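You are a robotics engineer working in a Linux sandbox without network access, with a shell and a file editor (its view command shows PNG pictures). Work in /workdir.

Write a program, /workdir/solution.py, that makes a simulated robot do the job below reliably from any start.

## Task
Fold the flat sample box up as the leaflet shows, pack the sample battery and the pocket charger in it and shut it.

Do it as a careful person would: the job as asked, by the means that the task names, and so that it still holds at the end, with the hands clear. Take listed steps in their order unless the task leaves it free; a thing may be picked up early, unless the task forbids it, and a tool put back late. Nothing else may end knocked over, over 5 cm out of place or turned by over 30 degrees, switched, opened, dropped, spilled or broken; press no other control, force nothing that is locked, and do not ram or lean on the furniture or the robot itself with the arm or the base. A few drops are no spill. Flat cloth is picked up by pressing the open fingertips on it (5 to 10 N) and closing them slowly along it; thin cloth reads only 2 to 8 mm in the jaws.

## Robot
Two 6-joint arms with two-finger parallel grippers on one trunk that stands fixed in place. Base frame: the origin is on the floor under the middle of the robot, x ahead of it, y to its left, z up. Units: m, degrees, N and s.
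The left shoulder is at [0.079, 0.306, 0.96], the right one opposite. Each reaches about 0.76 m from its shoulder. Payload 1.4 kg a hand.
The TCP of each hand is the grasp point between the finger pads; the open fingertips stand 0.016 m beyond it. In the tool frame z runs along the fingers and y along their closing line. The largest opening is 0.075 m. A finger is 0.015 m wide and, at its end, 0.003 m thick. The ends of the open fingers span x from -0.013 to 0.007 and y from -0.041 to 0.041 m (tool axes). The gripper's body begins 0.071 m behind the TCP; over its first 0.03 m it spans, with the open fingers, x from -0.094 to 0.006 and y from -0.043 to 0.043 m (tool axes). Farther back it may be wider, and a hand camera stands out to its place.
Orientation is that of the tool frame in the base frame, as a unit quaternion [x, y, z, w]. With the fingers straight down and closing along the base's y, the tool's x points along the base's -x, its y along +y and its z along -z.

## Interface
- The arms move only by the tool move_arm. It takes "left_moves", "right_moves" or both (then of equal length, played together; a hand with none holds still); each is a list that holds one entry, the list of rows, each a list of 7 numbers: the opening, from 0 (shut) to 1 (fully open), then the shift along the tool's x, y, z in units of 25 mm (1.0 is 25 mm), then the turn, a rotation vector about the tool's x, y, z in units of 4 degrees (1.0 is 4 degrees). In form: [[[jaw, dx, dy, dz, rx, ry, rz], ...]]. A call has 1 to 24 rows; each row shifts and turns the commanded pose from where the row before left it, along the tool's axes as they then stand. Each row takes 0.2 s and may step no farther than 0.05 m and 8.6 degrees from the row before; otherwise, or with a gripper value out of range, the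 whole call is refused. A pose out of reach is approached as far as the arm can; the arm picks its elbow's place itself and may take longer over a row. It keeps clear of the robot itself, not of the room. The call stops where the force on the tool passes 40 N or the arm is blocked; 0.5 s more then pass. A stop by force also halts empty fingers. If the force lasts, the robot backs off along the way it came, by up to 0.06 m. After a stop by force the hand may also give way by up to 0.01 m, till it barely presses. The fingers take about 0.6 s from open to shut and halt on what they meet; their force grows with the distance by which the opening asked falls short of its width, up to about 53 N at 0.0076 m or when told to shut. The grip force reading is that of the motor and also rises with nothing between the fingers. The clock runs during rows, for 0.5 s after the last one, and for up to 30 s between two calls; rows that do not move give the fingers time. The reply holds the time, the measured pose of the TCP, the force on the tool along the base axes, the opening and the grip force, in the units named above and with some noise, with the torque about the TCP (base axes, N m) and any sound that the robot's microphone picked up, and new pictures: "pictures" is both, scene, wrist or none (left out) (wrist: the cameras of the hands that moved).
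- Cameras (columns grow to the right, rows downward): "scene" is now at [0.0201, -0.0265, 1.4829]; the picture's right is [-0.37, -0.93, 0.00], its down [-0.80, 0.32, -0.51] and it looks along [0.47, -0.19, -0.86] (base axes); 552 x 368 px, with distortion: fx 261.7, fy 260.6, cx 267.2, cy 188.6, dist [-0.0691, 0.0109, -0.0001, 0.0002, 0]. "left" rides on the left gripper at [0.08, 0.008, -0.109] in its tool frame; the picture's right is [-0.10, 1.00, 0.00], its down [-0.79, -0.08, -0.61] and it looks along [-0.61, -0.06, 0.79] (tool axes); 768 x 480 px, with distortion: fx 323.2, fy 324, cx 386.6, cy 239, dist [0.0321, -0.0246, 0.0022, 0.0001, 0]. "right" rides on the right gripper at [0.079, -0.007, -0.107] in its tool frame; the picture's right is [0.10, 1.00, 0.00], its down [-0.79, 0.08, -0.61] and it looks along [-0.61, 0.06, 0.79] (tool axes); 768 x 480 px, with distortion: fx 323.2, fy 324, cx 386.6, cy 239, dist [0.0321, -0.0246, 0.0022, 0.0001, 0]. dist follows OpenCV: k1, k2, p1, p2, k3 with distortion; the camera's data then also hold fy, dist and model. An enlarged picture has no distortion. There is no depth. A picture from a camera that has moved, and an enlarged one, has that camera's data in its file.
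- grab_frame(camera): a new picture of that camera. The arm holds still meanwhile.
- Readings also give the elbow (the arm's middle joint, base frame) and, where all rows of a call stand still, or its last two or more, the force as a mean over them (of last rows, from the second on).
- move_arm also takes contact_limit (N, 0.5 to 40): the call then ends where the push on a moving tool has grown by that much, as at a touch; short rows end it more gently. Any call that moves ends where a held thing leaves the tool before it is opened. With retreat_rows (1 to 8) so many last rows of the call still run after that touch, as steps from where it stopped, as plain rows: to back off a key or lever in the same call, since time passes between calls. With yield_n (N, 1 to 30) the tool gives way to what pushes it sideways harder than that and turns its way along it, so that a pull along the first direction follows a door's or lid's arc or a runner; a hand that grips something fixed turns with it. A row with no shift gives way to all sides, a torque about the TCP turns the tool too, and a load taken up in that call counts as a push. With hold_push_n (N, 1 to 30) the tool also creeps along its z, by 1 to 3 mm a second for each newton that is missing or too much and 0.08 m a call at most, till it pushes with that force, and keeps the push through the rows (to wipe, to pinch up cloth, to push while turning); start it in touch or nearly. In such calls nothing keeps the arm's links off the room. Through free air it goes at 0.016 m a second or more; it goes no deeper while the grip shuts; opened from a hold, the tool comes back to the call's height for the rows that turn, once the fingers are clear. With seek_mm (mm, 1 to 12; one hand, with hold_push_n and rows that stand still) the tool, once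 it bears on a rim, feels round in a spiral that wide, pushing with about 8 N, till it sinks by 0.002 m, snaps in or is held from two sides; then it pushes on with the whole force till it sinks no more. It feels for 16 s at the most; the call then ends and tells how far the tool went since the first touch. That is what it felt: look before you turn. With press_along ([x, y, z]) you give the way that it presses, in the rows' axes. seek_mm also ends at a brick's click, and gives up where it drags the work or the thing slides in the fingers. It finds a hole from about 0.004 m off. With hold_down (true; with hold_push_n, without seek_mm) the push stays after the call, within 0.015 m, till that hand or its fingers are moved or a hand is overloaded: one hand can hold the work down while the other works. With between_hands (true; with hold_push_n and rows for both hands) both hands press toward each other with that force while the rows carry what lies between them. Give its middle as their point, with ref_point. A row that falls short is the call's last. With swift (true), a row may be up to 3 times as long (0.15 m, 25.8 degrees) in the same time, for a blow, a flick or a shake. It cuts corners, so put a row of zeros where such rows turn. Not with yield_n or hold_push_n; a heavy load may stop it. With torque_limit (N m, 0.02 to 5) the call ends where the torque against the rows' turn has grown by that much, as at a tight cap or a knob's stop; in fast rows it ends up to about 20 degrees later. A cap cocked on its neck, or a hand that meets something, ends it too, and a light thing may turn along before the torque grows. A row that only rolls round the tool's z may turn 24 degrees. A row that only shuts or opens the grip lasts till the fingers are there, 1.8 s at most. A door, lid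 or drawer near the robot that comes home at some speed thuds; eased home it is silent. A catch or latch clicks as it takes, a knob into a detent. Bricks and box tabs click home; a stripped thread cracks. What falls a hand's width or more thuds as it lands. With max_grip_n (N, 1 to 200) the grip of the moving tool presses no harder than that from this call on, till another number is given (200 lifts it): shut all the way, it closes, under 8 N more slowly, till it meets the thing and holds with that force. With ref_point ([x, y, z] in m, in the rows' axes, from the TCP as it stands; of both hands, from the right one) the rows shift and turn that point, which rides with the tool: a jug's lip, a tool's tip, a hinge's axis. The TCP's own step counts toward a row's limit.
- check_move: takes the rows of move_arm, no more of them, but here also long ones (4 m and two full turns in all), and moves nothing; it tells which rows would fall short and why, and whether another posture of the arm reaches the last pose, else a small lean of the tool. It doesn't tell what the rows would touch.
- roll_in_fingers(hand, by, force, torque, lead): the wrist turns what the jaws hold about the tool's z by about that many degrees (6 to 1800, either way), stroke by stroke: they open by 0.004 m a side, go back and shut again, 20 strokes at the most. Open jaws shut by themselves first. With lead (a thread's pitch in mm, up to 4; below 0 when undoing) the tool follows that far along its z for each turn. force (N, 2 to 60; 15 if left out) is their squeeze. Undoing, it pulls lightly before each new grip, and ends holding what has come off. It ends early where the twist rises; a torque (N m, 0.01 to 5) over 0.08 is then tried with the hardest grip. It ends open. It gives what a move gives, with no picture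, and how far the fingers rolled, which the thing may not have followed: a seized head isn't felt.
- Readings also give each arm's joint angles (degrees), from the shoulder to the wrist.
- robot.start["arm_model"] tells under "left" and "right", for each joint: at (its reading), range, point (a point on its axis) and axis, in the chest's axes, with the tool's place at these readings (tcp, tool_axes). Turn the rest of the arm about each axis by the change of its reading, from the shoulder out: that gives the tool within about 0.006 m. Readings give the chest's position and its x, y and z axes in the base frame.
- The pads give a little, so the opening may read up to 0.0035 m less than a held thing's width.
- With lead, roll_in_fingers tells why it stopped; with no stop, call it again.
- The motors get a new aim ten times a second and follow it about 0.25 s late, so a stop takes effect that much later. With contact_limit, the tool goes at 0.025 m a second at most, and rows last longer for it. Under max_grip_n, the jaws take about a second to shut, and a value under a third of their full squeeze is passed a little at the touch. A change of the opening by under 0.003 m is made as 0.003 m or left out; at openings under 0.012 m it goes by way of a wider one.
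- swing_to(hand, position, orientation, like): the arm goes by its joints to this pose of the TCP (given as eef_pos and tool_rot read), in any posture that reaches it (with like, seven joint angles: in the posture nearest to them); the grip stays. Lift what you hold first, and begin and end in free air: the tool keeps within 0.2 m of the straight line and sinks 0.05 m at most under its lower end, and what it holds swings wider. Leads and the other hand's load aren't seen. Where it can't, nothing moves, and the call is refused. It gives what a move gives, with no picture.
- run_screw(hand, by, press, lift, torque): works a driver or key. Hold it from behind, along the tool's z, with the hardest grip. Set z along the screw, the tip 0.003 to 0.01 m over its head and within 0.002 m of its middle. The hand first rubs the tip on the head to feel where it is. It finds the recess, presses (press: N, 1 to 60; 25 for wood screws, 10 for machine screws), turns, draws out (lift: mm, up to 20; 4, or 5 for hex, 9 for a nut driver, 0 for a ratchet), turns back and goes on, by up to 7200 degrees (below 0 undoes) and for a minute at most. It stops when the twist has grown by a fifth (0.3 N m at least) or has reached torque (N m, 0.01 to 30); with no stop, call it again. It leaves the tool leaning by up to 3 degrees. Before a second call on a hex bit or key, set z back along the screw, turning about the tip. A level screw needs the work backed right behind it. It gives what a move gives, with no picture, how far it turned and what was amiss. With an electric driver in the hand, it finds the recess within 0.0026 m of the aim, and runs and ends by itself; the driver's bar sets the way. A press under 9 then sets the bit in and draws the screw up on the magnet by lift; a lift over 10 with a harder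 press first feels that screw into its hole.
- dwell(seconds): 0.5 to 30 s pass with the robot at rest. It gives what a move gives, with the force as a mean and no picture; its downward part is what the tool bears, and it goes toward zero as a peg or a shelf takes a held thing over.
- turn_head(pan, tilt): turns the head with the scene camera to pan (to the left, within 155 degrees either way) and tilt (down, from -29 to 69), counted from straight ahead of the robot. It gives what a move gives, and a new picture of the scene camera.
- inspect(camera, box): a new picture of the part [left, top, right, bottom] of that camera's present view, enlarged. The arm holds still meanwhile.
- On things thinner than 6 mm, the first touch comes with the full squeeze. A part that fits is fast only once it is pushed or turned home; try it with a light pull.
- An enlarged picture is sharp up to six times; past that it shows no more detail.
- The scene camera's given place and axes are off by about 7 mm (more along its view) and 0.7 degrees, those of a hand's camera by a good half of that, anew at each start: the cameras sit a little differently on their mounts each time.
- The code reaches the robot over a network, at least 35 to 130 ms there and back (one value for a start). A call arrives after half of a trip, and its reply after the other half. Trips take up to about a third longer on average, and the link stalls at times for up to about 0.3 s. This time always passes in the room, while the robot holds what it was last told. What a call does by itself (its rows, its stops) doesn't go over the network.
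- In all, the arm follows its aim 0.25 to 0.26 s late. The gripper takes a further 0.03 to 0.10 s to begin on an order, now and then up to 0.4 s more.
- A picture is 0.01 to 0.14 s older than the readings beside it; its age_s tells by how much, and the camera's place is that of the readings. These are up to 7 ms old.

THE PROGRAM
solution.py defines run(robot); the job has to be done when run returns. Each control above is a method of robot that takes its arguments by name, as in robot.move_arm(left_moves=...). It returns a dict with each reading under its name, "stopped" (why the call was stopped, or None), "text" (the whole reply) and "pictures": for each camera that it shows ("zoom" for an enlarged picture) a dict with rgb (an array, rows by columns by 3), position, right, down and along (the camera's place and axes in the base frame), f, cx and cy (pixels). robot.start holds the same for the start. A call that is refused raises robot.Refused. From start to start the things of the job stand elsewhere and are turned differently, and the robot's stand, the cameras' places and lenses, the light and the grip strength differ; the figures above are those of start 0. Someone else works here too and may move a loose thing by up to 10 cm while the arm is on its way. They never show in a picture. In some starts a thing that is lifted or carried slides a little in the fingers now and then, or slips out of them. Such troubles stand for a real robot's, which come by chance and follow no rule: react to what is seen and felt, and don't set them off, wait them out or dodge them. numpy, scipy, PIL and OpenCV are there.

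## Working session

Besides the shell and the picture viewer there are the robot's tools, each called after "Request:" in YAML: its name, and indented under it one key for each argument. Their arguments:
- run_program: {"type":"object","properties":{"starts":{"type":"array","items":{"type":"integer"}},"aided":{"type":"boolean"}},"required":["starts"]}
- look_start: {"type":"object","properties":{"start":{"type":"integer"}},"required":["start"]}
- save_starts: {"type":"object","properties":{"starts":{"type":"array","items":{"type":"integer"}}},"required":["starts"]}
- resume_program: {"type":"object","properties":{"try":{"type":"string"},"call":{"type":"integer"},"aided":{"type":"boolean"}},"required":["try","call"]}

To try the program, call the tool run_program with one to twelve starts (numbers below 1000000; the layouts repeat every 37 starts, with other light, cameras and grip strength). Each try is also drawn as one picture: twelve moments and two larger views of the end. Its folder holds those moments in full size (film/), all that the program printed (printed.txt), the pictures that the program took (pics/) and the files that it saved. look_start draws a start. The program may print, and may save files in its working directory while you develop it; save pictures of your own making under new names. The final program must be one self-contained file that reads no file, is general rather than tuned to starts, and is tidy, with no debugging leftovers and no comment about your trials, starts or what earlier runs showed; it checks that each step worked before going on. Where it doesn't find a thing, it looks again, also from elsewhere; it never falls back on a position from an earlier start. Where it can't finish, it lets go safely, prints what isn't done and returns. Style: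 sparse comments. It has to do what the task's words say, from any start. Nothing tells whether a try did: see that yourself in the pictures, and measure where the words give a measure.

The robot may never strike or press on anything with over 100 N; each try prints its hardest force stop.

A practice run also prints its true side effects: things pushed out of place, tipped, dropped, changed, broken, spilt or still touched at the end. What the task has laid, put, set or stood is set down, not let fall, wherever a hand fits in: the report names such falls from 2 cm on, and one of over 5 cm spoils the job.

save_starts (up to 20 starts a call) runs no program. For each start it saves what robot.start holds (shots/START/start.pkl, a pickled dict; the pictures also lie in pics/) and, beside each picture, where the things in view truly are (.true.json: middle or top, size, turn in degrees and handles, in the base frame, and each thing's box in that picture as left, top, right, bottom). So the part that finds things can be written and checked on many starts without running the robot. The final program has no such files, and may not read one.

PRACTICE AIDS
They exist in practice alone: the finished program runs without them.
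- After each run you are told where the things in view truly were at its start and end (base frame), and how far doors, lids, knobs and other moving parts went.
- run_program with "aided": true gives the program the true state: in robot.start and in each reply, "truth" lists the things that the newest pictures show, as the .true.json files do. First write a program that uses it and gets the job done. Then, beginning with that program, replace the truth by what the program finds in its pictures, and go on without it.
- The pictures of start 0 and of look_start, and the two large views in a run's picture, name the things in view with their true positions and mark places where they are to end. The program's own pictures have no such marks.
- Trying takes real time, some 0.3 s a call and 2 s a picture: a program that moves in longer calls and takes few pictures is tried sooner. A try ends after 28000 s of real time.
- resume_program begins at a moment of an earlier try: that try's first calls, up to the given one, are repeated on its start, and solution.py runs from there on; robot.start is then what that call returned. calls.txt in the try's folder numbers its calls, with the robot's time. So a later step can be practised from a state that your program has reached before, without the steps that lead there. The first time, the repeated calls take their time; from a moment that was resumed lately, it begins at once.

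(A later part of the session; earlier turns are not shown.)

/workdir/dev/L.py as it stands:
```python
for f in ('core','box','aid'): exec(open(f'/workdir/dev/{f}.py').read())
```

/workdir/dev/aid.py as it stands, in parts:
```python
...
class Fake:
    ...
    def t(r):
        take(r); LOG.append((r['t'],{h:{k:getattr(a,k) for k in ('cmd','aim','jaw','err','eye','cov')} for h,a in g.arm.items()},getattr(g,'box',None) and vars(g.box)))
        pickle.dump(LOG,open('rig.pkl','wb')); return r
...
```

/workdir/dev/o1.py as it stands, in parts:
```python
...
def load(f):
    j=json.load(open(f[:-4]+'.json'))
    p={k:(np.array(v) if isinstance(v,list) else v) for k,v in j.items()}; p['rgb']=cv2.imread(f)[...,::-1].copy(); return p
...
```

```bash
cd /workdir; cat dev/plan.py dev/dry.py dev/o13.py dev/v1.py dev/sheet.py; ls runs; ls runs/042_start5 runs/042_start5/pics | head -60; cat runs/042_start5/printed.txt
```

```text
from L import *
from scipy.optimize import differential_evolution,minimize
g=Rig(Fake(5))
def conf(h,w,seed=None):
    a=g.arm[h]; q,e=a.solve(w.tip,w.R,seed); qc=q+a.jac(q,w.at)[:3].T@w.force/KP; wd=(w.jaw or 0)*0.075
    p0,R0,_,_=a.fk(q); p1,R1,_,_=a.fk(qc); A,C=balls(a,q,wd),balls(a,qc,wd)
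    return dict(q=q,e=e,A=A,C=C,off=np.linalg.norm(p1-p0),lim=np.degrees(min((np.minimum(q,qc)-a.lim[:,0]).min(),(a.lim[:,1]-np.maximum(q,qc)).min())),trunk=min(trunk_gap(A),trunk_gap(C)),table=table_gap(A),xmax=(A[:,0]+A[:,3])[A[:,2]-A[:,3]<1.02].max())
def line(c): return f"e{c['e']*1e3:.0f} q{np.degrees(c['q']).round().astype(int).tolist()} lim{c['lim']:.0f} off{c['off']*1e3:.0f} tr{c['trunk']*1e3:.0f} tab{c['table']*1e3:.0f} x{c['xmax']:.2f}"
def pair(l,r): return gap(l['A'],r['A']),gap(l['C'],r['C'])
def show(tag,L=None,R=None):
    l=conf('left',L) if L else None; r=conf('right',R) if R else None
    print(tag,'L '+line(l) if l else '','R '+line(r) if r else '','gap %.0f %.0f'%tuple(np.array(pair(l,r))*1e3) if l and r else '')
def bad(c): return 50*c['e']+max(0,0.02-c['trunk'])*3+max(0,0.02-c['table'])*3+max(0,8-c['lim'])*0.005+max(0,c['off']-0.07)*2
def clear(box,c,skip=(),tips=False):
    A=c['A']; k=np.ones(len(A),bool); k[-4:]=False
    if not tips: k[[0,1,11,12]]=False
    d=box.clearance(A[k],[n for n in SHAPE if n not in skip]); n=min(d,key=d.get); return round(d[n],4),n
from plan import *
exec(open('/workdir/dev/steps.py').read())
class Rb:
    def dwell(s,**k): pass
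    def inspect(s,**k): pass
class Dry(Rig):
    def __init__(s,k=5):
        super().__init__(Fake(k)); s.robot=Rb(); s.last={'text':''}; s.n=0; s.box=None; s.verbose=False
        for h in HANDS: a=s.arm[h]; w=park(s,h); a.aim=a.q=a.qc=a.solve(w.tip,w.R)[0]; a.cmd=a.fk(a.q)[:2]; a.jaw=0; a.p,a.R=a.cmd
    def go(s,left=None,right=None,step=0.04,turn=8,pictures=None,**kw):
        tr={}
        for h,way in zip(HANDS,(left,right)):
            a=s.arm[h]; T=[(a.aim,a.qc,a.jaw)]
            for w in ([] if not way else way if isinstance(way,list) else [way]):
                n=len(s.rows(a,[w],step,turn)); qc=a.ik(*a.cmd,a.aim)[0]; q0,c0,_=T[-1]
                T+=[(q0+(a.aim-q0)*u,c0+(qc-c0)*u,a.jaw) for u in np.arange(1,n+1)/n]; a.qc=qc
            tr[h]=T; a.q=a.aim; a.p,a.R=a.fk(a.q)[:2]; a.width=a.jaw*0.075
        n=max(map(len,tr.values())); m=dict(gap=1,cgap=1,trunk=1,table=1,lim=999,off=0,xmax=0)
        for i in range(1,n):
            S=[]
            for h in HANDS:
                a=s.arm[h]; q,c,j=tr[h][min(i,len(tr[h])-1)]; A,C=balls(a,q,j*.075),balls(a,c,j*.075); S.append((A,C))
                if len(tr[h])>1:
                    m['trunk']=min(m['trunk'],trunk_gap(A),trunk_gap(C)); m['table']=min(m['table'],table_gap(A)); m['off']=max(m['off'],np.linalg.norm(a.fk(q)[0]-a.fk(c)[0]))
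                    m['lim']=min(m['lim'],np.degrees(min((c-a.lim[:,0]).min(),(a.lim[:,1]-c).min()))/1e3); m['xmax']=max(m['xmax'],(A[:,0]+A[:,3])[A[:,2]-A[:,3]<1.02].max(initial=0))
            m['gap']=min(m['gap'],gap(S[0][0],S[1][0])); m['cgap']=min(m['cgap'],gap(S[0][1],S[1][1]))
        s.n+=1; warn=m['gap']<0.012 or m['cgap']<0.012 or m['trunk']<0.015 or m['table']<0.012 or m['lim']<0.003 or m['off']>0.08
        if warn or s.verbose: print('!' if warn else ' ',s.n,''.join(h[0] for h in HANDS if len(tr[h])>1),n-1,' '.join(f'{k}{v*1e3:.0f}' for k,v in m.items()))
def see(g,box=None,tag=None,cams=0): g.things=box.cloud(); return box
def where(*a): return ''
O=vec(0.386,-0.048,0.74);B=np.eye(3)
from dry import *
g=Dry(); g.verbose=True
box=Box(vec(0.408,-0.047,0.74),rot(Z,6),**{k:90 for k in 'side+ side- fear+ fear- front top inner bear+ bear- wing+ wing-'.split()},back=40,flap=44); see(g,box)
fold_flap(g,box); box.ang.update(back=30,flap=62); print('shut'); shut(g,box)
from L import *
import pickle,json,glob
tiles=[]
for k in range(20):
    st=pickle.load(open(f'/workdir/shots/{k}/start.pkl','rb')); pic=arr(st['pictures']['scene'])
    xs,ys=np.meshgrid(np.arange(0.9,0.1,-0.004),np.arange(0.7,-0.7,-0.004),indexing='ij')
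    uv=project(pic,np.stack([xs,ys,0*xs+TABLE],-1)).astype(np.float32); im=cv2.remap(pic['rgb'],uv[...,0],uv[...,1],cv2.INTER_LINEAR)[...,::-1].copy()
    for x in (0.3,0.6): cv2.line(im,(0,int((0.9-x)/0.004)),(350,int((0.9-x)/0.004)),(0,0,255),1)
    cv2.putText(im,str(k),(3,14),0,0.5,(0,255,255),2); tiles.append(im)
    T={t['name']:t for f in glob.glob(f'/workdir/shots/{k}/**/*true.json',recursive=True) for t in json.load(open(f))['things']}
    print(k,*[(T[n]['centre'][:2],T[n]['yaw']) if n in T else None for n in ('flat sample box','sample battery','pocket charger')])
cv2.imwrite('/workdir/pics/s.png',np.vstack([np.hstack(tiles[i:i+4]) for i in range(0,20,4)]))
import sys
from PIL import Image, ImageDraw
def sheet(files,cols=3,out='pics/s.png',w=None):
    ims=[Image.open(f).convert('RGB') for f in files]
    W=w or ims[0].size[0]; H=int(W*2/3)
    o=Image.new('RGB',(W*cols,H*((len(ims)+cols-1)//cols)))
    for k,(i,f) in enumerate(zip(ims,files)):
        s=min(W/i.size[0],H/i.size[1]); i=i.resize((int(i.size[0]*s),int(i.size[1]*s)),Image.LANCZOS)
        ImageDraw.Draw(i).text((3,3),f.split('/')[-1],fill=(255,0,0)); o.paste(i,((k%cols)*W,(k//cols)*H))
    o.save(out)
if __name__=='__main__':
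    sheet(sys.argv[3:],int(sys.argv[1]),w=int(sys.argv[2]) or None)
002_start0
004_start5
005_start5
006_start11
007_start11
008_start11
009_start11
010_start11
011_start11
012_start11
013_start11
014_start11
015_start17
016_start17
017_start11
018_start11
019_start11
020_start11
021_start5
022_start5
023_start5
024_start5
025_start5
026_start5
027_start5
028_start5
029_start5
030_start5
031_start5
032_start5
033_start5
034_start5
035_start5
036_start5
037_start5
038_start5
039_start5
040_start5
041_start5
042_start5
runs/042_start5:
calls.txt
film
film.png
pics
printed.txt
rig.pkl
solution.py

runs/042_start5/pics:
457_zoom.json
457_zoom.png
458_scene.json
458_scene.png
465_scene.json
465_scene.png
467_scene.json
467_scene.png
469_scene.json
469_scene.png
474_scene.json
474_scene.png
476_scene.json
476_scene.png
478_scene.json
478_scene.png
480_scene.json
480_scene.png
482_scene.json
482_scene.png
484_scene.json
484_scene.png
486_scene.json
486_scene.png
488_scene.json
488_scene.png
490_scene.json
490_scene.png
492_scene.json
492_scene.png
494_scene.json
494_scene.png
496_scene.json
496_scene.png
498_scene.json
498_scene.png
500_scene.json
500_scene.png
502_scene.json
502_scene.png
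504_scene.json
504_scene.png
506_scene.json
506_scene.png
510_scene.json
510_scene.png
511_zoom.json
511_zoom.png
resumed | [ 0.408 -0.047] 6 0 back40 flap44 wing+88 wing-89
held | [ 0.412 -0.048] 6 0 back29 lid2 flap104 wing+88 wing-89
done | [ 0.412 -0.048] 6 0 back40 flap61 wing+88 wing-89
x | [ 0.412 -0.048] 6 0 back40 flap61 wing+88 wing-89
touch [  1 196 109] F[ 0.2 -0.8 -0.2] [  0 -70  45] F[ 0.8  0.5 -0.7]  | [ 0.412 -0.048] 6 0 back42 flap61 wing+88 wing-89
up [ -1  43 143] F[ 0.5 -2.6 -0.4] [  0 -67  46] F[-0.5 -0.5 -0.2]  | [ 0.412 -0.047] 6 0 back90 lid19 flap61 wing+88 wing-89
over [  3  38 107] F[ 0.7 -6.2 -2.6] [  2 -68  46] F[-0.6  0.7 -0.2]  | [ 0.412 -0.049] 6 0 back90 lid35 flap61 wing+88 wing-89
in [ 4 27 96] F[-0.8 -1.3 -2.1] [  2 -69  45] F[-0.2  0.5  0.1]  | [ 0.412 -0.05 ] 6 0 back90 lid52 flap61 wing+88 wing-89
round [ 3 27 95] F[-0.8 -1.1 -2.1] [ -1 -76 136] F[ 0.9 -0.3 -0. ]  | [ 0.412 -0.05 ] 6 0 back90 lid52 flap61 wing+88 wing-89
t69 [ 3 27 95] F[-0.5 -1.  -1.4] [  2 -68 117] F[ 0.5  1.2 -2. ]  | [ 0.412 -0.051] 6 0 back90 lid52 flap67 wing+88 wing-89
t80 [ 2 26 95] F[-0.6 -0.7 -0.9] [  2 -61 107] F[ 0.2  1.3 -1.7]  | [ 0.412 -0.051] 6 0 back90 lid53 flap84 wing+88 wing-89
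t92 [ 2 25 95] F[-0.8 -1.3 -0.8] [  1 -54  99] F[-0.2  2.  -1.7]  | [ 0.412 -0.051] 6 0 back90 lid54 flap98 wing+88 wing-89
t104 [ 1 25 95] F[-0.7 -2.1 -0.4] [ -2 -46  96] F[ 0.5  3.1 -1.7]  | [ 0.412 -0.051] 6 0 back90 lid54 flap111 wing+88 wing-89
t114 [ 1 25 95] F[-0.8 -2.5 -0.5] [ -1 -40  96] F[ 0.1  3.8 -2. ]  | [ 0.412 -0.051] 6 0 back90 lid54 flap119 wing+88 wing-89
down [ 1 14 87] F[-0.1 -3.1 -2.3] [ -2 -43  75] F[ 0.4  3.4 -0.6]  | [ 0.412 -0.055] 5 0 back90 lid65 flap130 wing+88 wing-89
free [ 1 16 81] F[-0.8  0.2 -2.3] [  0 -88  84] F[-0.  -0.6  0. ]  | [ 0.412 -0.055] 5 0 back87 lid74 flap97 wing+88 wing-89
above [ 1 16 81] F[-0.8  0.2 -2.3] [  2 -26 116] F[ 1.   1.4 -2.8]  | [ 0.412 -0.055] 5 0 back87 lid75 flap97 wing+88 wing-89
on [-2 18 77] F[-0.2 -0.5 -1.9] [ -1 -33  88] F[ 0.4  0.3 -2.9]  | [ 0.412 -0.055] 5 0 back87 lid79 flap96 wing+88 wing-89
loff [  1  57 109] F[-0.5  2.   1.4] [ -1 -34  89] F[ 0.5  0.5 -3.2]  | [ 0.412 -0.055] 5 0 back87 lid79 flap96 wing+88 wing-89
home [  0  57 108] F[-0.4  2.2  1.4] [ -5 -41  56] F[  0.8   1.3 -11.4]  | [ 0.412 -0.055] 5 0 back90 lid93 flap87 wing+88 wing-89
off [  0  57 108] F[-0.4  2.1  1.3] [ -1 -37  98] F[-0.4 -1.3  1.3]  | [ 0.412 -0.055] 5 0 back90 lid94 flap86 wing+88 wing-89
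end | [ 0.412 -0.055] 5 0 back90 lid94 flap86 wing+88 wing-89
```

```bash
cd /workdir; ls shots shots/5 shots/5/pics; python3 - <<'E'
import json,glob,pickle,numpy as np
for k in range(20):
    f=glob.glob(f'shots/{k}/**/*scene.true.json',recursive=True)
    if not f: continue
    T=json.load(open(f[0]))['things']
    print(k,' | '.join(f"{t['name'][:14]} {np.round(t.get('centre',t.get('top')),3)[:2]} {t.get('yaw')}" for t in T if t['name'] in('flat sample box','sample battery','pocket charger') or 'leaf' in t['name']))
T=json.load(open(glob.glob('shots/5/**/*scene.true.json',recursive=True)[0]))
print(json.dumps(T)[:3000])
E
```

```text
shots:
0
1
10
11
12
13
14
15
16
17
18
19
2
3
37
38
39
4
40
41
42
43
44
45
46
47
48
49
5
50
51
52
53
54
55
56
6
7
8
9

shots/5:
pics
start.pkl

shots/5/pics:
000_left.json
000_left.png
000_left.true.json
000_right.json
000_right.png
000_right.true.json
000_scene.json
000_scene.png
000_scene.true.json
0 flat sample bo [ 0.532 -0.199] 30.0 | sample battery [0.548 0.247] -120.0 | pocket charger [ 0.454 -0.44 ] -175.0
1 flat sample bo [ 0.511 -0.093] -5.0 | sample battery [0.401 0.304] -94.0 | pocket charger [ 0.655 -0.461] 29.0
2 flat sample bo [0.42  0.002] -169.0 | sample battery [0.42  0.459] -46.0 | pocket charger [ 0.31 -0.4 ] -129.0
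3 flat sample bo [ 0.373 -0.08 ] -1.0 | sample battery [0.371 0.278] -133.0 | pocket charger [ 0.439 -0.416] 152.0
4 flat sample bo [ 0.418 -0.02 ] 13.0 | sample battery [0.515 0.367] -46.0 | pocket charger [ 0.6   -0.266] 122.0
5 flat sample bo [ 0.386 -0.048] 0.0 | sample battery [0.291 0.3  ] 130.0 | pocket charger [ 0.467 -0.303] -81.0
6 flat sample bo [ 0.488 -0.009] -170.0 | sample battery [0.393 0.303] -175.0 | pocket charger [ 0.435 -0.411] -16.0
7 flat sample bo [ 0.476 -0.158] 18.0 | sample battery [0.533 0.313] 27.0 | pocket charger [ 0.429 -0.445] -9.0
8 flat sample bo [ 0.402 -0.079] 153.0 | sample battery [0.294 0.304] 36.0 | pocket charger [ 0.379 -0.41 ] -65.0
9 flat sample bo [0.43  0.001] 123.0 | sample battery [0.462 0.294] -111.0 | pocket charger [ 0.545 -0.33 ] -55.0
10 flat sample bo [ 0.365 -0.009] -34.0 | sample battery [0.366 0.348] 95.0 | pocket charger [ 0.393 -0.251] 75.0
11 flat sample bo [ 0.477 -0.061] -6.0 | sample battery [0.59  0.262] 86.0 | pocket charger [ 0.574 -0.478] 84.0
12 flat sample bo [0.411 0.025] -22.0 | sample battery [0.464 0.4  ] 93.0 | pocket charger [ 0.379 -0.251] 23.0
13 flat sample bo [ 0.362 -0.061] 8.0 | sample battery [0.445 0.313] -149.0 | pocket charger [ 0.402 -0.354] -152.0
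14 flat sample bo [ 0.519 -0.069] 21.0 | sample battery [0.531 0.257] -15.0 | pocket charger [ 0.487 -0.346] -147.0
15 flat sample bo [ 0.437 -0.067] -24.0 | sample battery [0.47  0.257] -19.0 | pocket charger [ 0.494 -0.391] -145.0
16 flat sample bo [ 0.505 -0.073] 156.0 | sample battery [0.464 0.258] 159.0 | pocket charger [ 0.4   -0.449] 22.0
17 flat sample bo [ 0.475 -0.108] -2.0 | sample battery [0.578 0.344] 70.0 | pocket charger [ 0.712 -0.331] -13.0
18 flat sample bo [ 0.35  -0.115] 14.0 | sample battery [0.406 0.219] 178.0 | pocket charger [ 0.305 -0.402] -52.0
19 flat sample bo [0.51  0.026] 24.0 | sample battery [0.551 0.309] -118.0 | pocket charger [ 0.405 -0.255] 142.0
{"time_s": 0.0, "things": [{"name": "flat sample box", "centre": [0.386, -0.048, 0.741], "size": [0.173, 0.133, 0.003], "yaw": 0.0, "tilt": 0, "foot_top_z": [0.74, 0.743], "box": [284, 152, 335, 211]}, {"name": "sample battery", "centre": [0.291, 0.3, 0.748], "size": [0.05, 0.085, 0.017], "yaw": 130.0, "tilt": 0, "foot_top_z": [0.74, 0.757], "box": [171, 176, 199, 209]}, {"name": "flat sample box inside", "top": [0.386, -0.047, 0.743], "size": [0.146, 0.096], "yaw": 0.0}, {"name": "pocket charger", "centre": [0.467, -0.303, 0.749], "size": [0.044, 0.068, 0.018], "yaw": -81.0, "tilt": 0, "foot_top_z": [0.74, 0.758], "box": [389, 155, 409, 178]}, {"name": "flat sample box left lid wing", "centre": [0.282, 0.141, 0.741], "handles": [[0.262, 0.155, 0.741]], "moves": "turns", "axis": [0.0, 1.0, 0.0], "pivot": [0.304, 0.138, 0.741], "now": 0.0, "shut_open": [90.0, 0.0], "box": [223, 195, 261, 214]}, {"name": "flat sample box lid", "centre": [0.386, 0.138, 0.741], "moves": "turns", "axis": [1.0, 0.0, 0.0], "pivot": [0.386, 0.076, 0.741], "now": -0.0, "shut_open": [90.0, 0.0], "box": [221, 146, 272, 200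]}, {"name": "flat sample box left back ear", "centre": [0.27, 0.044, 0.741], "handles": [[0.282, 0.067, 0.741]], "moves": "turns", "axis": [1.0, 0.0, 0.0], "pivot": [0.27, 0.015, 0.741], "now": 0.0, "shut_open": [90.0, 0.0], "box": [261, 203, 285, 224]}, {"name": "flat sample box lid flap", "centre": [0.386, 0.224, 0.741], "handles": [[0.385, 0.241, 0.741]], "moves": "turns", "axis": [1.0, 0.0, 0.0], "pivot": [0.386, 0.199, 0.741], "now": -0.0, "shut_open": [90.0, 0.0], "box": [205, 147, 233, 192]}, {"name": "flat sample box back wall", "centre": [0.386, 0.047, 0.741], "moves": "turns", "axis": [1.0, 0.0, 0.0], "pivot": [0.386, 0.018, 0.741], "now": -0.0, "shut_open": [90.0, 0.0], "box": [263, 149, 291, 205]}, {"name": "flat sample box right lid wing", "centre": [0.489, 0.141, 0.741], "handles": [[0.51, 0.156, 0.741]], "moves": "turns", "axis": [0.0, -1.0, 0.0], "pivot": [0.468, 0.138, 0.741], "now": 0.0, "shut_open": [90.0, 0.0], "box": [235, 135, 270, 150]}, {"name": "flat sample box left side", "centre": [0.27, -0.049, 0.741], "moves": "turns", "axis": [0.0, 1.0, 0.0], "pivot": [0.299, -0.049, 0.741], "now": -0.0, "shut_open": [90.0, 0.0], "box": [282, 205, 331, 231]}, {"name": "flat sample box right back ear", "centre": [0.501, 0.044, 0.741], "handles": [[0.497, 0.067, 0.741]], "moves": "turns", "axis": [1.0, 0.0, 0.0], "pivot": [0.502, 0.015, 0.741], "now": 0.0, "shut_open": [90.0, 0.0], "box": [273, 136, 295, 151]}, {"name": "flat sample box right side", "centre": [0.502, -0.048, 0.741], "moves": "turns", "axis": [0.0, -1.0, 0.0], "pivot": [0.472, -0.048, 0.741], "now": -0.0, "shut_open": [90.0, 0.0], "box": [292, 137, 335, 158]}, {"name": "flat sample box left front ear", "centre": [0.271, -0.141, 0.741], "handles": [[0.282, -0.164, 0.741]], "moves": "turns", "axis":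 [-1.0, 0.0, 0.0], "pivot": [0.27, -0.112, 0.741], "now": -0.0, "shut_open": [90.0,
```

View /workdir/start0/pics/000_scene.png

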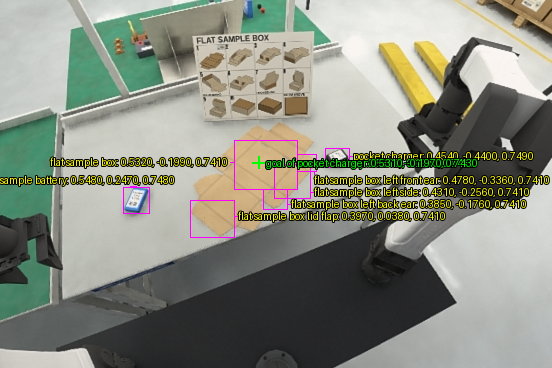

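```bash
cd /workdir/dev; python3 v1.py >/dev/null; cp ../pics/s.png ../pics/layouts.png; cd ..; ls runs/033_start5/pics runs/036_start5/pics runs/039_start5/pics runs/040_start5/pics runs/041_start5/pics | grep zoom.png; cat runs/042_start5/pics/511_zoom.json; cat runs/042_start5/pics/510_scene.json; head -30 runs/042_start5/calls.txt | cut -c1-200
```

```text
163_zoom.png
218_zoom.png
170_zoom.png
204_zoom.png
242_zoom.png
246_zoom.png
306_zoom.png
329_zoom.png
361_zoom.png
365_zoom.png
427_zoom.png
433_zoom.png
454_zoom.png
485_zoom.png
{"position": [0.0247, -0.0, 1.4824], "right": [0.0001, -1.0, 0.0], "down": [-0.8667, -0.0001, -0.4989], "along": [0.4989, 0.0001, -0.8667], "f": 1279.0, "cx": 216.8, "cy": 133.4, "age_s": 0.048}{"position": [0.0247, -0.0, 1.4824], "right": [0.0001, -1.0, 0.0], "down": [-0.8667, -0.0001, -0.4989], "along": [0.4989, 0.0001, -0.8667], "f": 279.9, "cx": 267.2, "cy": 188.6, "fy": 278.8, "dist": [-0.0691, 0.0109, -0.0001, 0.0002, 0], "model": "radial", "age_s": 0.015}1 3.6 s move_arm
2 6.7 s move_arm
3 7.9 s turn_head
4 8.0 s grab_frame
5 8.1 s grab_frame
6 12.3 s move_arm
7 12.4 s grab_frame
8 12.5 s inspect
9 15.8 s move_arm
10 15.9 s grab_frame
11 16.0 s inspect
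12 19.6 s move_arm
13 23.1 s move_arm
14 25.7 s move_arm
15 27.5 s move_arm
16 29.4 s move_arm
17 29.4 s grab_frame
18 32.9 s move_arm
19 33.0 s grab_frame
20 34.0 s move_arm
21 34.1 s grab_frame
22 35.5 s move_arm
23 35.6 s grab_frame
24 37.0 s move_arm
25 37.1 s grab_frame
26 38.1 s move_arm
27 38.2 s grab_frame
28 39.2 s move_arm
29 39.3 s grab_frame
30 40.3 s move_arm
```

View /workdir/pics/layouts.png

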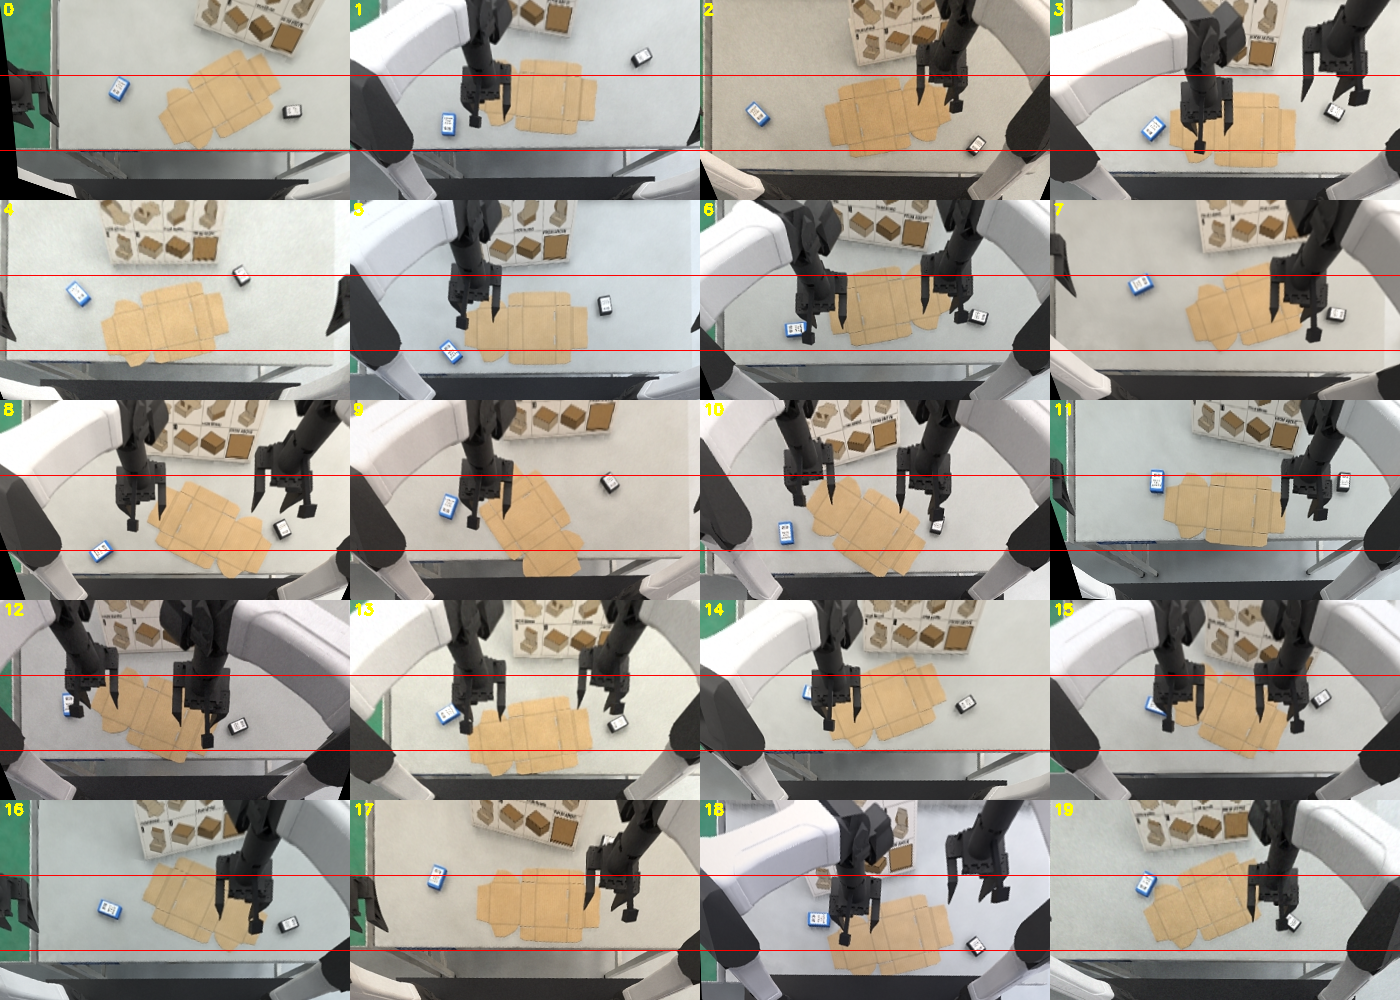

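```bash
cd /workdir; ls runs/03[3-9]_start5/pics/*zoom.png runs/04*_start5/pics/*zoom.png; python3 dev/sheet.py 4 400 $(ls runs/03[3-9]_start5/pics/*zoom.png runs/04*_start5/pics/*zoom.png | tail -20)
```

```text
runs/033_start5/pics/163_zoom.png
runs/033_start5/pics/218_zoom.png
runs/034_start5/pics/167_zoom.png
runs/035_start5/pics/169_zoom.png
runs/036_start5/pics/170_zoom.png
runs/036_start5/pics/204_zoom.png
runs/036_start5/pics/242_zoom.png
runs/036_start5/pics/246_zoom.png
runs/037_start5/pics/279_zoom.png
runs/037_start5/pics/283_zoom.png
runs/038_start5/pics/304_zoom.png
runs/039_start5/pics/306_zoom.png
runs/039_start5/pics/329_zoom.png
runs/039_start5/pics/361_zoom.png
runs/040_start5/pics/365_zoom.png
runs/040_start5/pics/427_zoom.png
runs/041_start5/pics/433_zoom.png
runs/041_start5/pics/454_zoom.png
runs/041_start5/pics/485_zoom.png
runs/042_start5/pics/457_zoom.png
runs/042_start5/pics/511_zoom.png
```

View /workdir/pics/s.png

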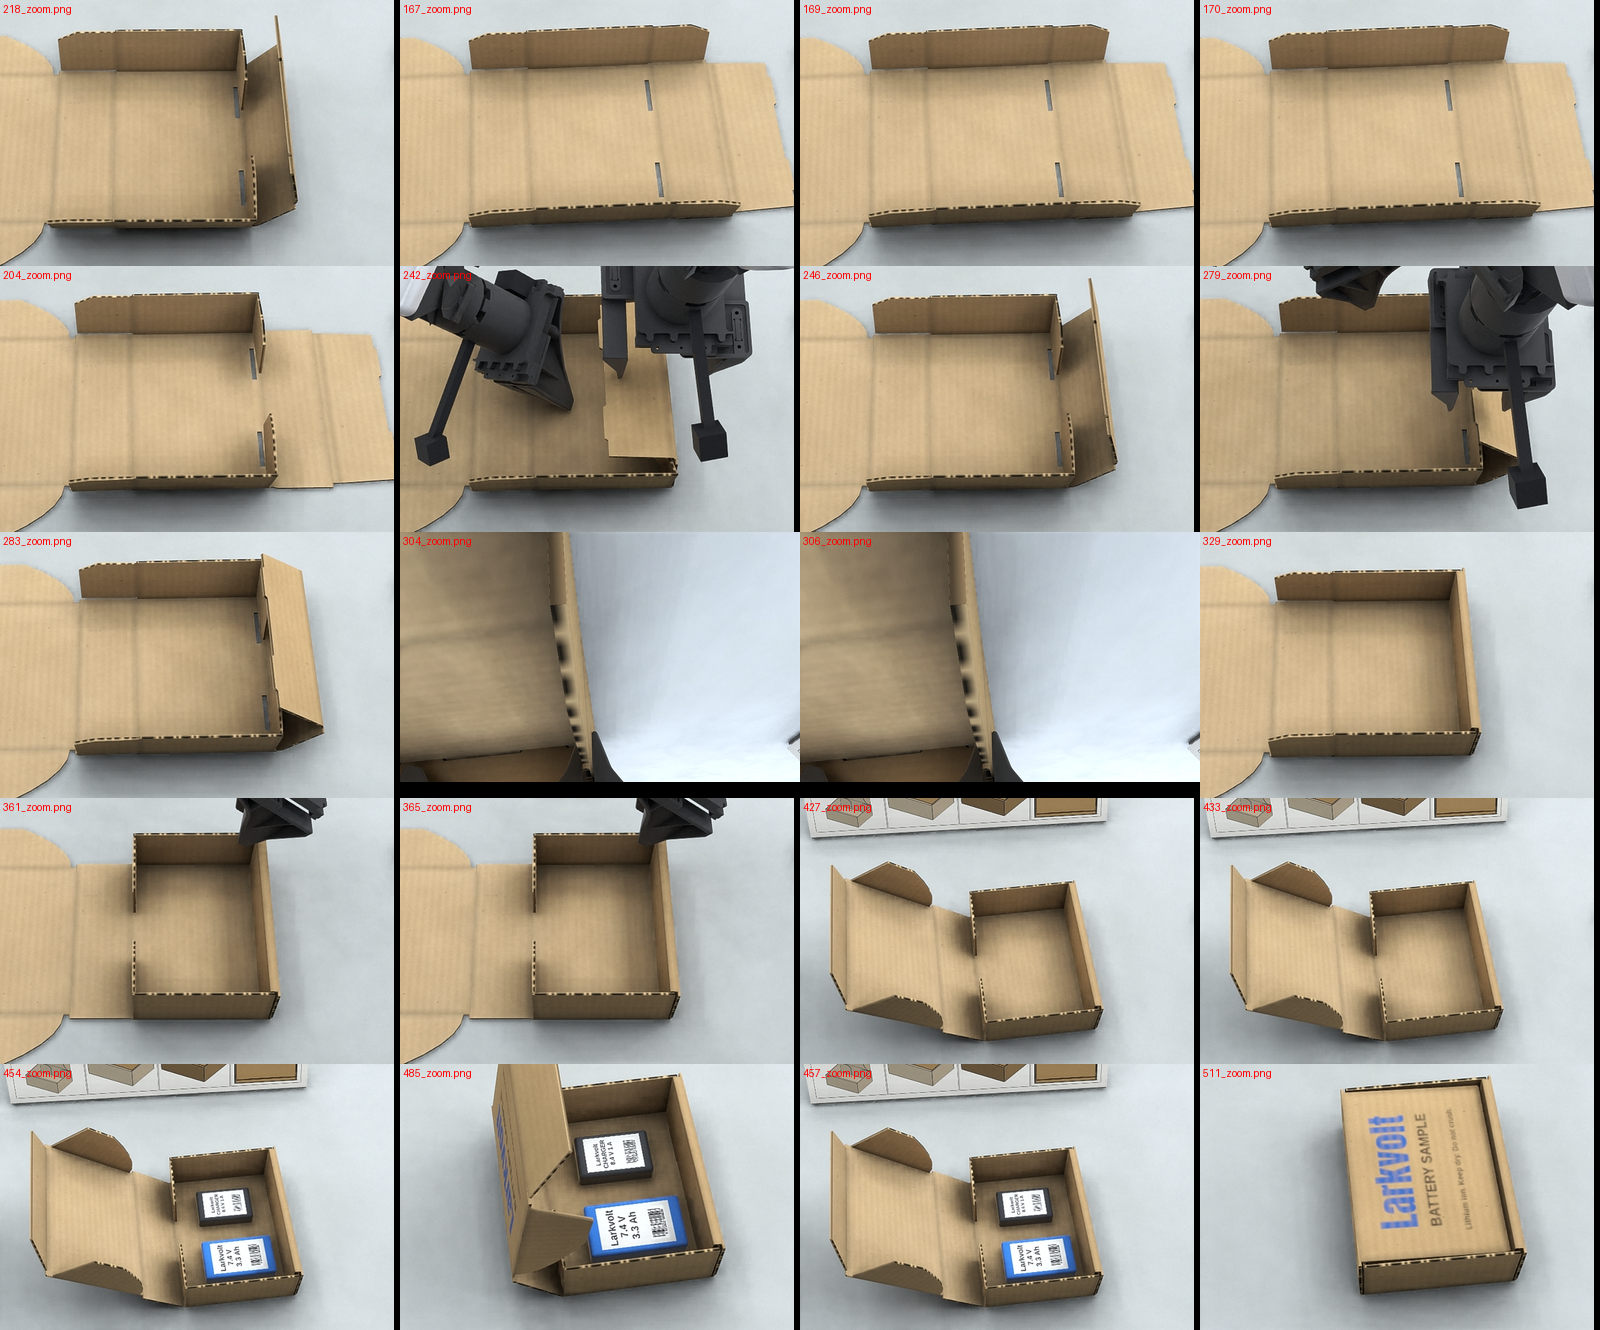

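```bash
cd /workdir; grep -h STOP runs/*/printed.txt | cut -c1-260 | sort | uniq | head -20; sed -n '/^def run/,$p' runs/041_start5/solution.py; cat runs/041_start5/printed.txt | head -12; python3 - <<'E'
import pickle,numpy as np
P=[]
for k in list(range(20))+list(range(37,57)):
    s=pickle.load(open(f'shots/{k}/start.pkl','rb')); P.append(s['left_eef_pos']+s['right_eef_pos'])
P=np.array(P); print(P.min(0),P.max(0)); print(P[np.argsort(-P[:,1])[:6]]); print(s.keys()); print(s['arm_model']['left']['range'],s['arm_model']['left']['point'])
E
```

```text
STOP left None [('left hand out of reach, approached as far as the arm can', 'row 11 (row 11: the arm would meet the other arm; short by 0.005 m and 1.0 degrees)')]
STOP left None [('left hand out of reach, approached as far as the arm can', 'row 5 (row 5: the arm would meet the other arm; short by 0.019 m and 1.0 degrees)')]
STOP left None [('left hand out of reach, approached as far as the arm can', 'row 9 (row 9: the arm would meet the other arm; short by 0.006 m and 1.0 degrees)')]
STOP left stopped in row 1 (left hand): the arm was blocked (hand on something outside); the commanded pose is now the measured one []
STOP left stopped in row 1 (right hand): the arm was blocked (hand on something outside); the commanded pose is now the measured one []
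STOP left stopped in row 10 (left hand): the arm was blocked (hand on something outside); the commanded pose is now the measured one []
STOP left stopped in row 19 (left hand): the arm was blocked (arm near the other arm); the commanded pose is now the measured one [('left hand out of reach, approached as far as the arm can', 'row 19 (row 19: the arm would meet the other arm; short by 0.024 m 
STOP left stopped in row 2 (left hand): the arm was blocked (hand on something outside); the commanded pose is now the measured one []
STOP left stopped in row 3 (left hand): the force on the tool passed its limit at 40 N (the readings are from after the stop); the commanded pose is now the measured one []
STOP left stopped in row 6 (left hand): the arm was blocked; the commanded pose is now the measured one []
STOP left stopped in row 8 (right hand): the arm was blocked (hand on something outside); the commanded pose is now the measured one []
STOP right None [('right hand out of reach, approached as far as the arm can', "row 5 (row 5: the arm would meet the robot's body; short by 0.01 m and 0.0 degrees)")]
STOP right None [('right hand out of reach, approached as far as the arm can', 'row 1 (row 1: the arm would meet the other arm; short by 0.003 m and 0.0 degrees)')]
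STOP right None [('right hand out of reach, approached as far as the arm can', 'row 1 (row 1: the arm would meet the other arm; short by 0.004 m and 1.0 degrees)')]
STOP right None [('right hand out of reach, approached as far as the arm can', 'row 19 (row 19: the arm would meet the other arm; short by 0.005 m and 1.0 degrees)')]
STOP right stopped in row 1 (left hand): the arm was blocked (hand on something outside); the commanded pose is now the measured one []
STOP right stopped in row 1 (right hand): the arm was blocked (hand on something outside); the commanded pose is now the measured one []
STOP right stopped in row 19 (left hand): the arm was blocked (arm near the other arm); the commanded pose is now the measured one [('right hand out of reach, approached as far as the arm can', 'row 19 (row 19: the arm would meet the other arm; short by 0.024 
STOP right stopped in row 2 (left hand): the arm was blocked (hand on something outside); the commanded pose is now the measured one []
STOP right stopped in row 3 (left hand): the force on the tool passed its limit at 40 N (the readings are from after the stop); the commanded pose is now the measured one []
def run(robot):
    g,box=resume(robot,40)
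    try:
        pack(g,box,'left',(0.291,0.3),220,0.05,(-0.034,0.004)); box=see(g,box,'1'); pack(g,box,'right',(0.467,-0.303),9,0.044,(0.036,0.004)); box=see(g,box,'2')
        robot.inspect(camera='scene',box=[190,130,355,240]); shut(g,box)
        g.travel(left=park(g,'left'),right=park(g,'right')); robot.dwell(seconds=10); see(g,box,'end'); robot.inspect(camera='scene',box=[220,160,340,240])
    except Stop: see(g,box,'stopped')
resumed | [ 0.408 -0.047] 6 0 front90 top81 inner99 back40 flap44 side+90 bear+89 wing+88 side-89 bear-90 wing-89
width 0.0498
[-38   2  11] F[ 0.7  0.  -3.6]
1 | [ 0.408 -0.047] 6 0 front90 top81 inner99 back40 flap44 side+90 bear+89 wing+88 side-89 bear-90 wing-89
width 0.0435
[36  5  6] F[ 0.5 -0.4 -1.9]
2 | [ 0.408 -0.047] 6 0 front90 top81 inner99 back40 flap44 side+90 bear+89 wing+88 side-89 bear-90 wing-89
touch [  0 196 108] F[-1.1  0.6 -1.1] [  0 -71  44] F[ 0.7  0.5 -0.7]  | [ 0.408 -0.047] 6 0 front90 top81 inner99 back42 flap44 side+90 bear+89 wing+88 side-89 bear-90 wing-89
up [ -1  43 143] F[ 0.2 -2.6 -0.8] [ -1 -68  45] F[ 0.   0.2 -0.3]  | [ 0.408 -0.047] 6 0 front90 top81 inner99 back90 lid19 flap44 side+90 bear+90 wing+88 side-89 bear-90 wing-89
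over [  2  38 107] F[ 0.7 -6.6 -3.2] [  1 -68  44] F[-0.9  0.7  0.2]  | [ 0.409 -0.049] 6 0 front90 top81 inner99 back90 lid34 flap44 side+90 bear+90 wing+88 side-89 bear-90 wing-89
in [ 2 27 92] F[-0.3 -2.4 -2.6] [  1 -69  44] F[-0.5  0.6  0.1]  | [ 0.409 -0.049] 6 0 front90 top81 inner99 back90 lid55 flap44 side+90 bear+90 wing+88 side-89 bear-90 wing-89
round [ 2 27 92] F[-0.3 -2.3 -2.6] [  1 -66 152] F[ 0.8  0.9 -0.9]  | [ 0.409 -0.049] 6 0 front90 top81 inner99 back90 lid56 flap44 side+90 bear+90 wing+88 side-89 bear-90 wing-89
[ 0.2531  0.0365  0.9498  0.2075 -0.5825  0.9508] [ 0.3711  0.5439  1.0199  0.3796 -0.0647  1.0219]
[[ 0.3164  0.5439  0.9538  0.3161 -0.1102  0.9531]
 [ 0.315   0.543   0.9532  0.2631 -0.0811  1.0219]
 [ 0.3187  0.5389  0.953   0.3582 -0.1656  0.9526]
 [ 0.3571  0.4819  0.9498  0.338  -0.2081  0.9523]
 [ 0.2609  0.4721  0.9529  0.2648 -0.4605  1.0064]
 [ 0.2617  0.471   0.9519  0.2624 -0.4588  0.9853]]
dict_keys(['stopped', 'text', 't', 'left_eef_pos', 'left_tool_rot', 'left_contact_force', 'left_torque', 'left_grip_width', 'left_finger_force', 'left_joint angles', 'left_elbow', 'right_eef_pos', 'right_tool_rot', 'right_contact_force', 'right_torque', 'right_grip_width', 'right_finger_force', 'right_joint angles', 'right_elbow', 'chest position', 'chest axes', 'head pan, tilt', 'pictures', 'arm_model'])
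[[-148.0, 173.0], [-88.0, 118.0], [0.0, 0.0], [2.0, 175.0], [-88.0, 88.0], [2.0, 178.0], [-118.0, 118.0]] [[0.06, 0.3, -0.0409], [0.0756, 0.3125, 0.0], [0.0756, 0.3125, 0.0], [0.1619, 0.3814, 0.2398], [0.3588, 0.5389, 0.2332], [0.3903, 0.5642, 0.1597], [0.3594, 0.5403, 0.1239]]
```

```bash
cd /workdir; python3 dev/sheet.py 3 552 shots/{0,4,11,17,18,9}/pics/000_scene.png
```

```text
(no output)
```

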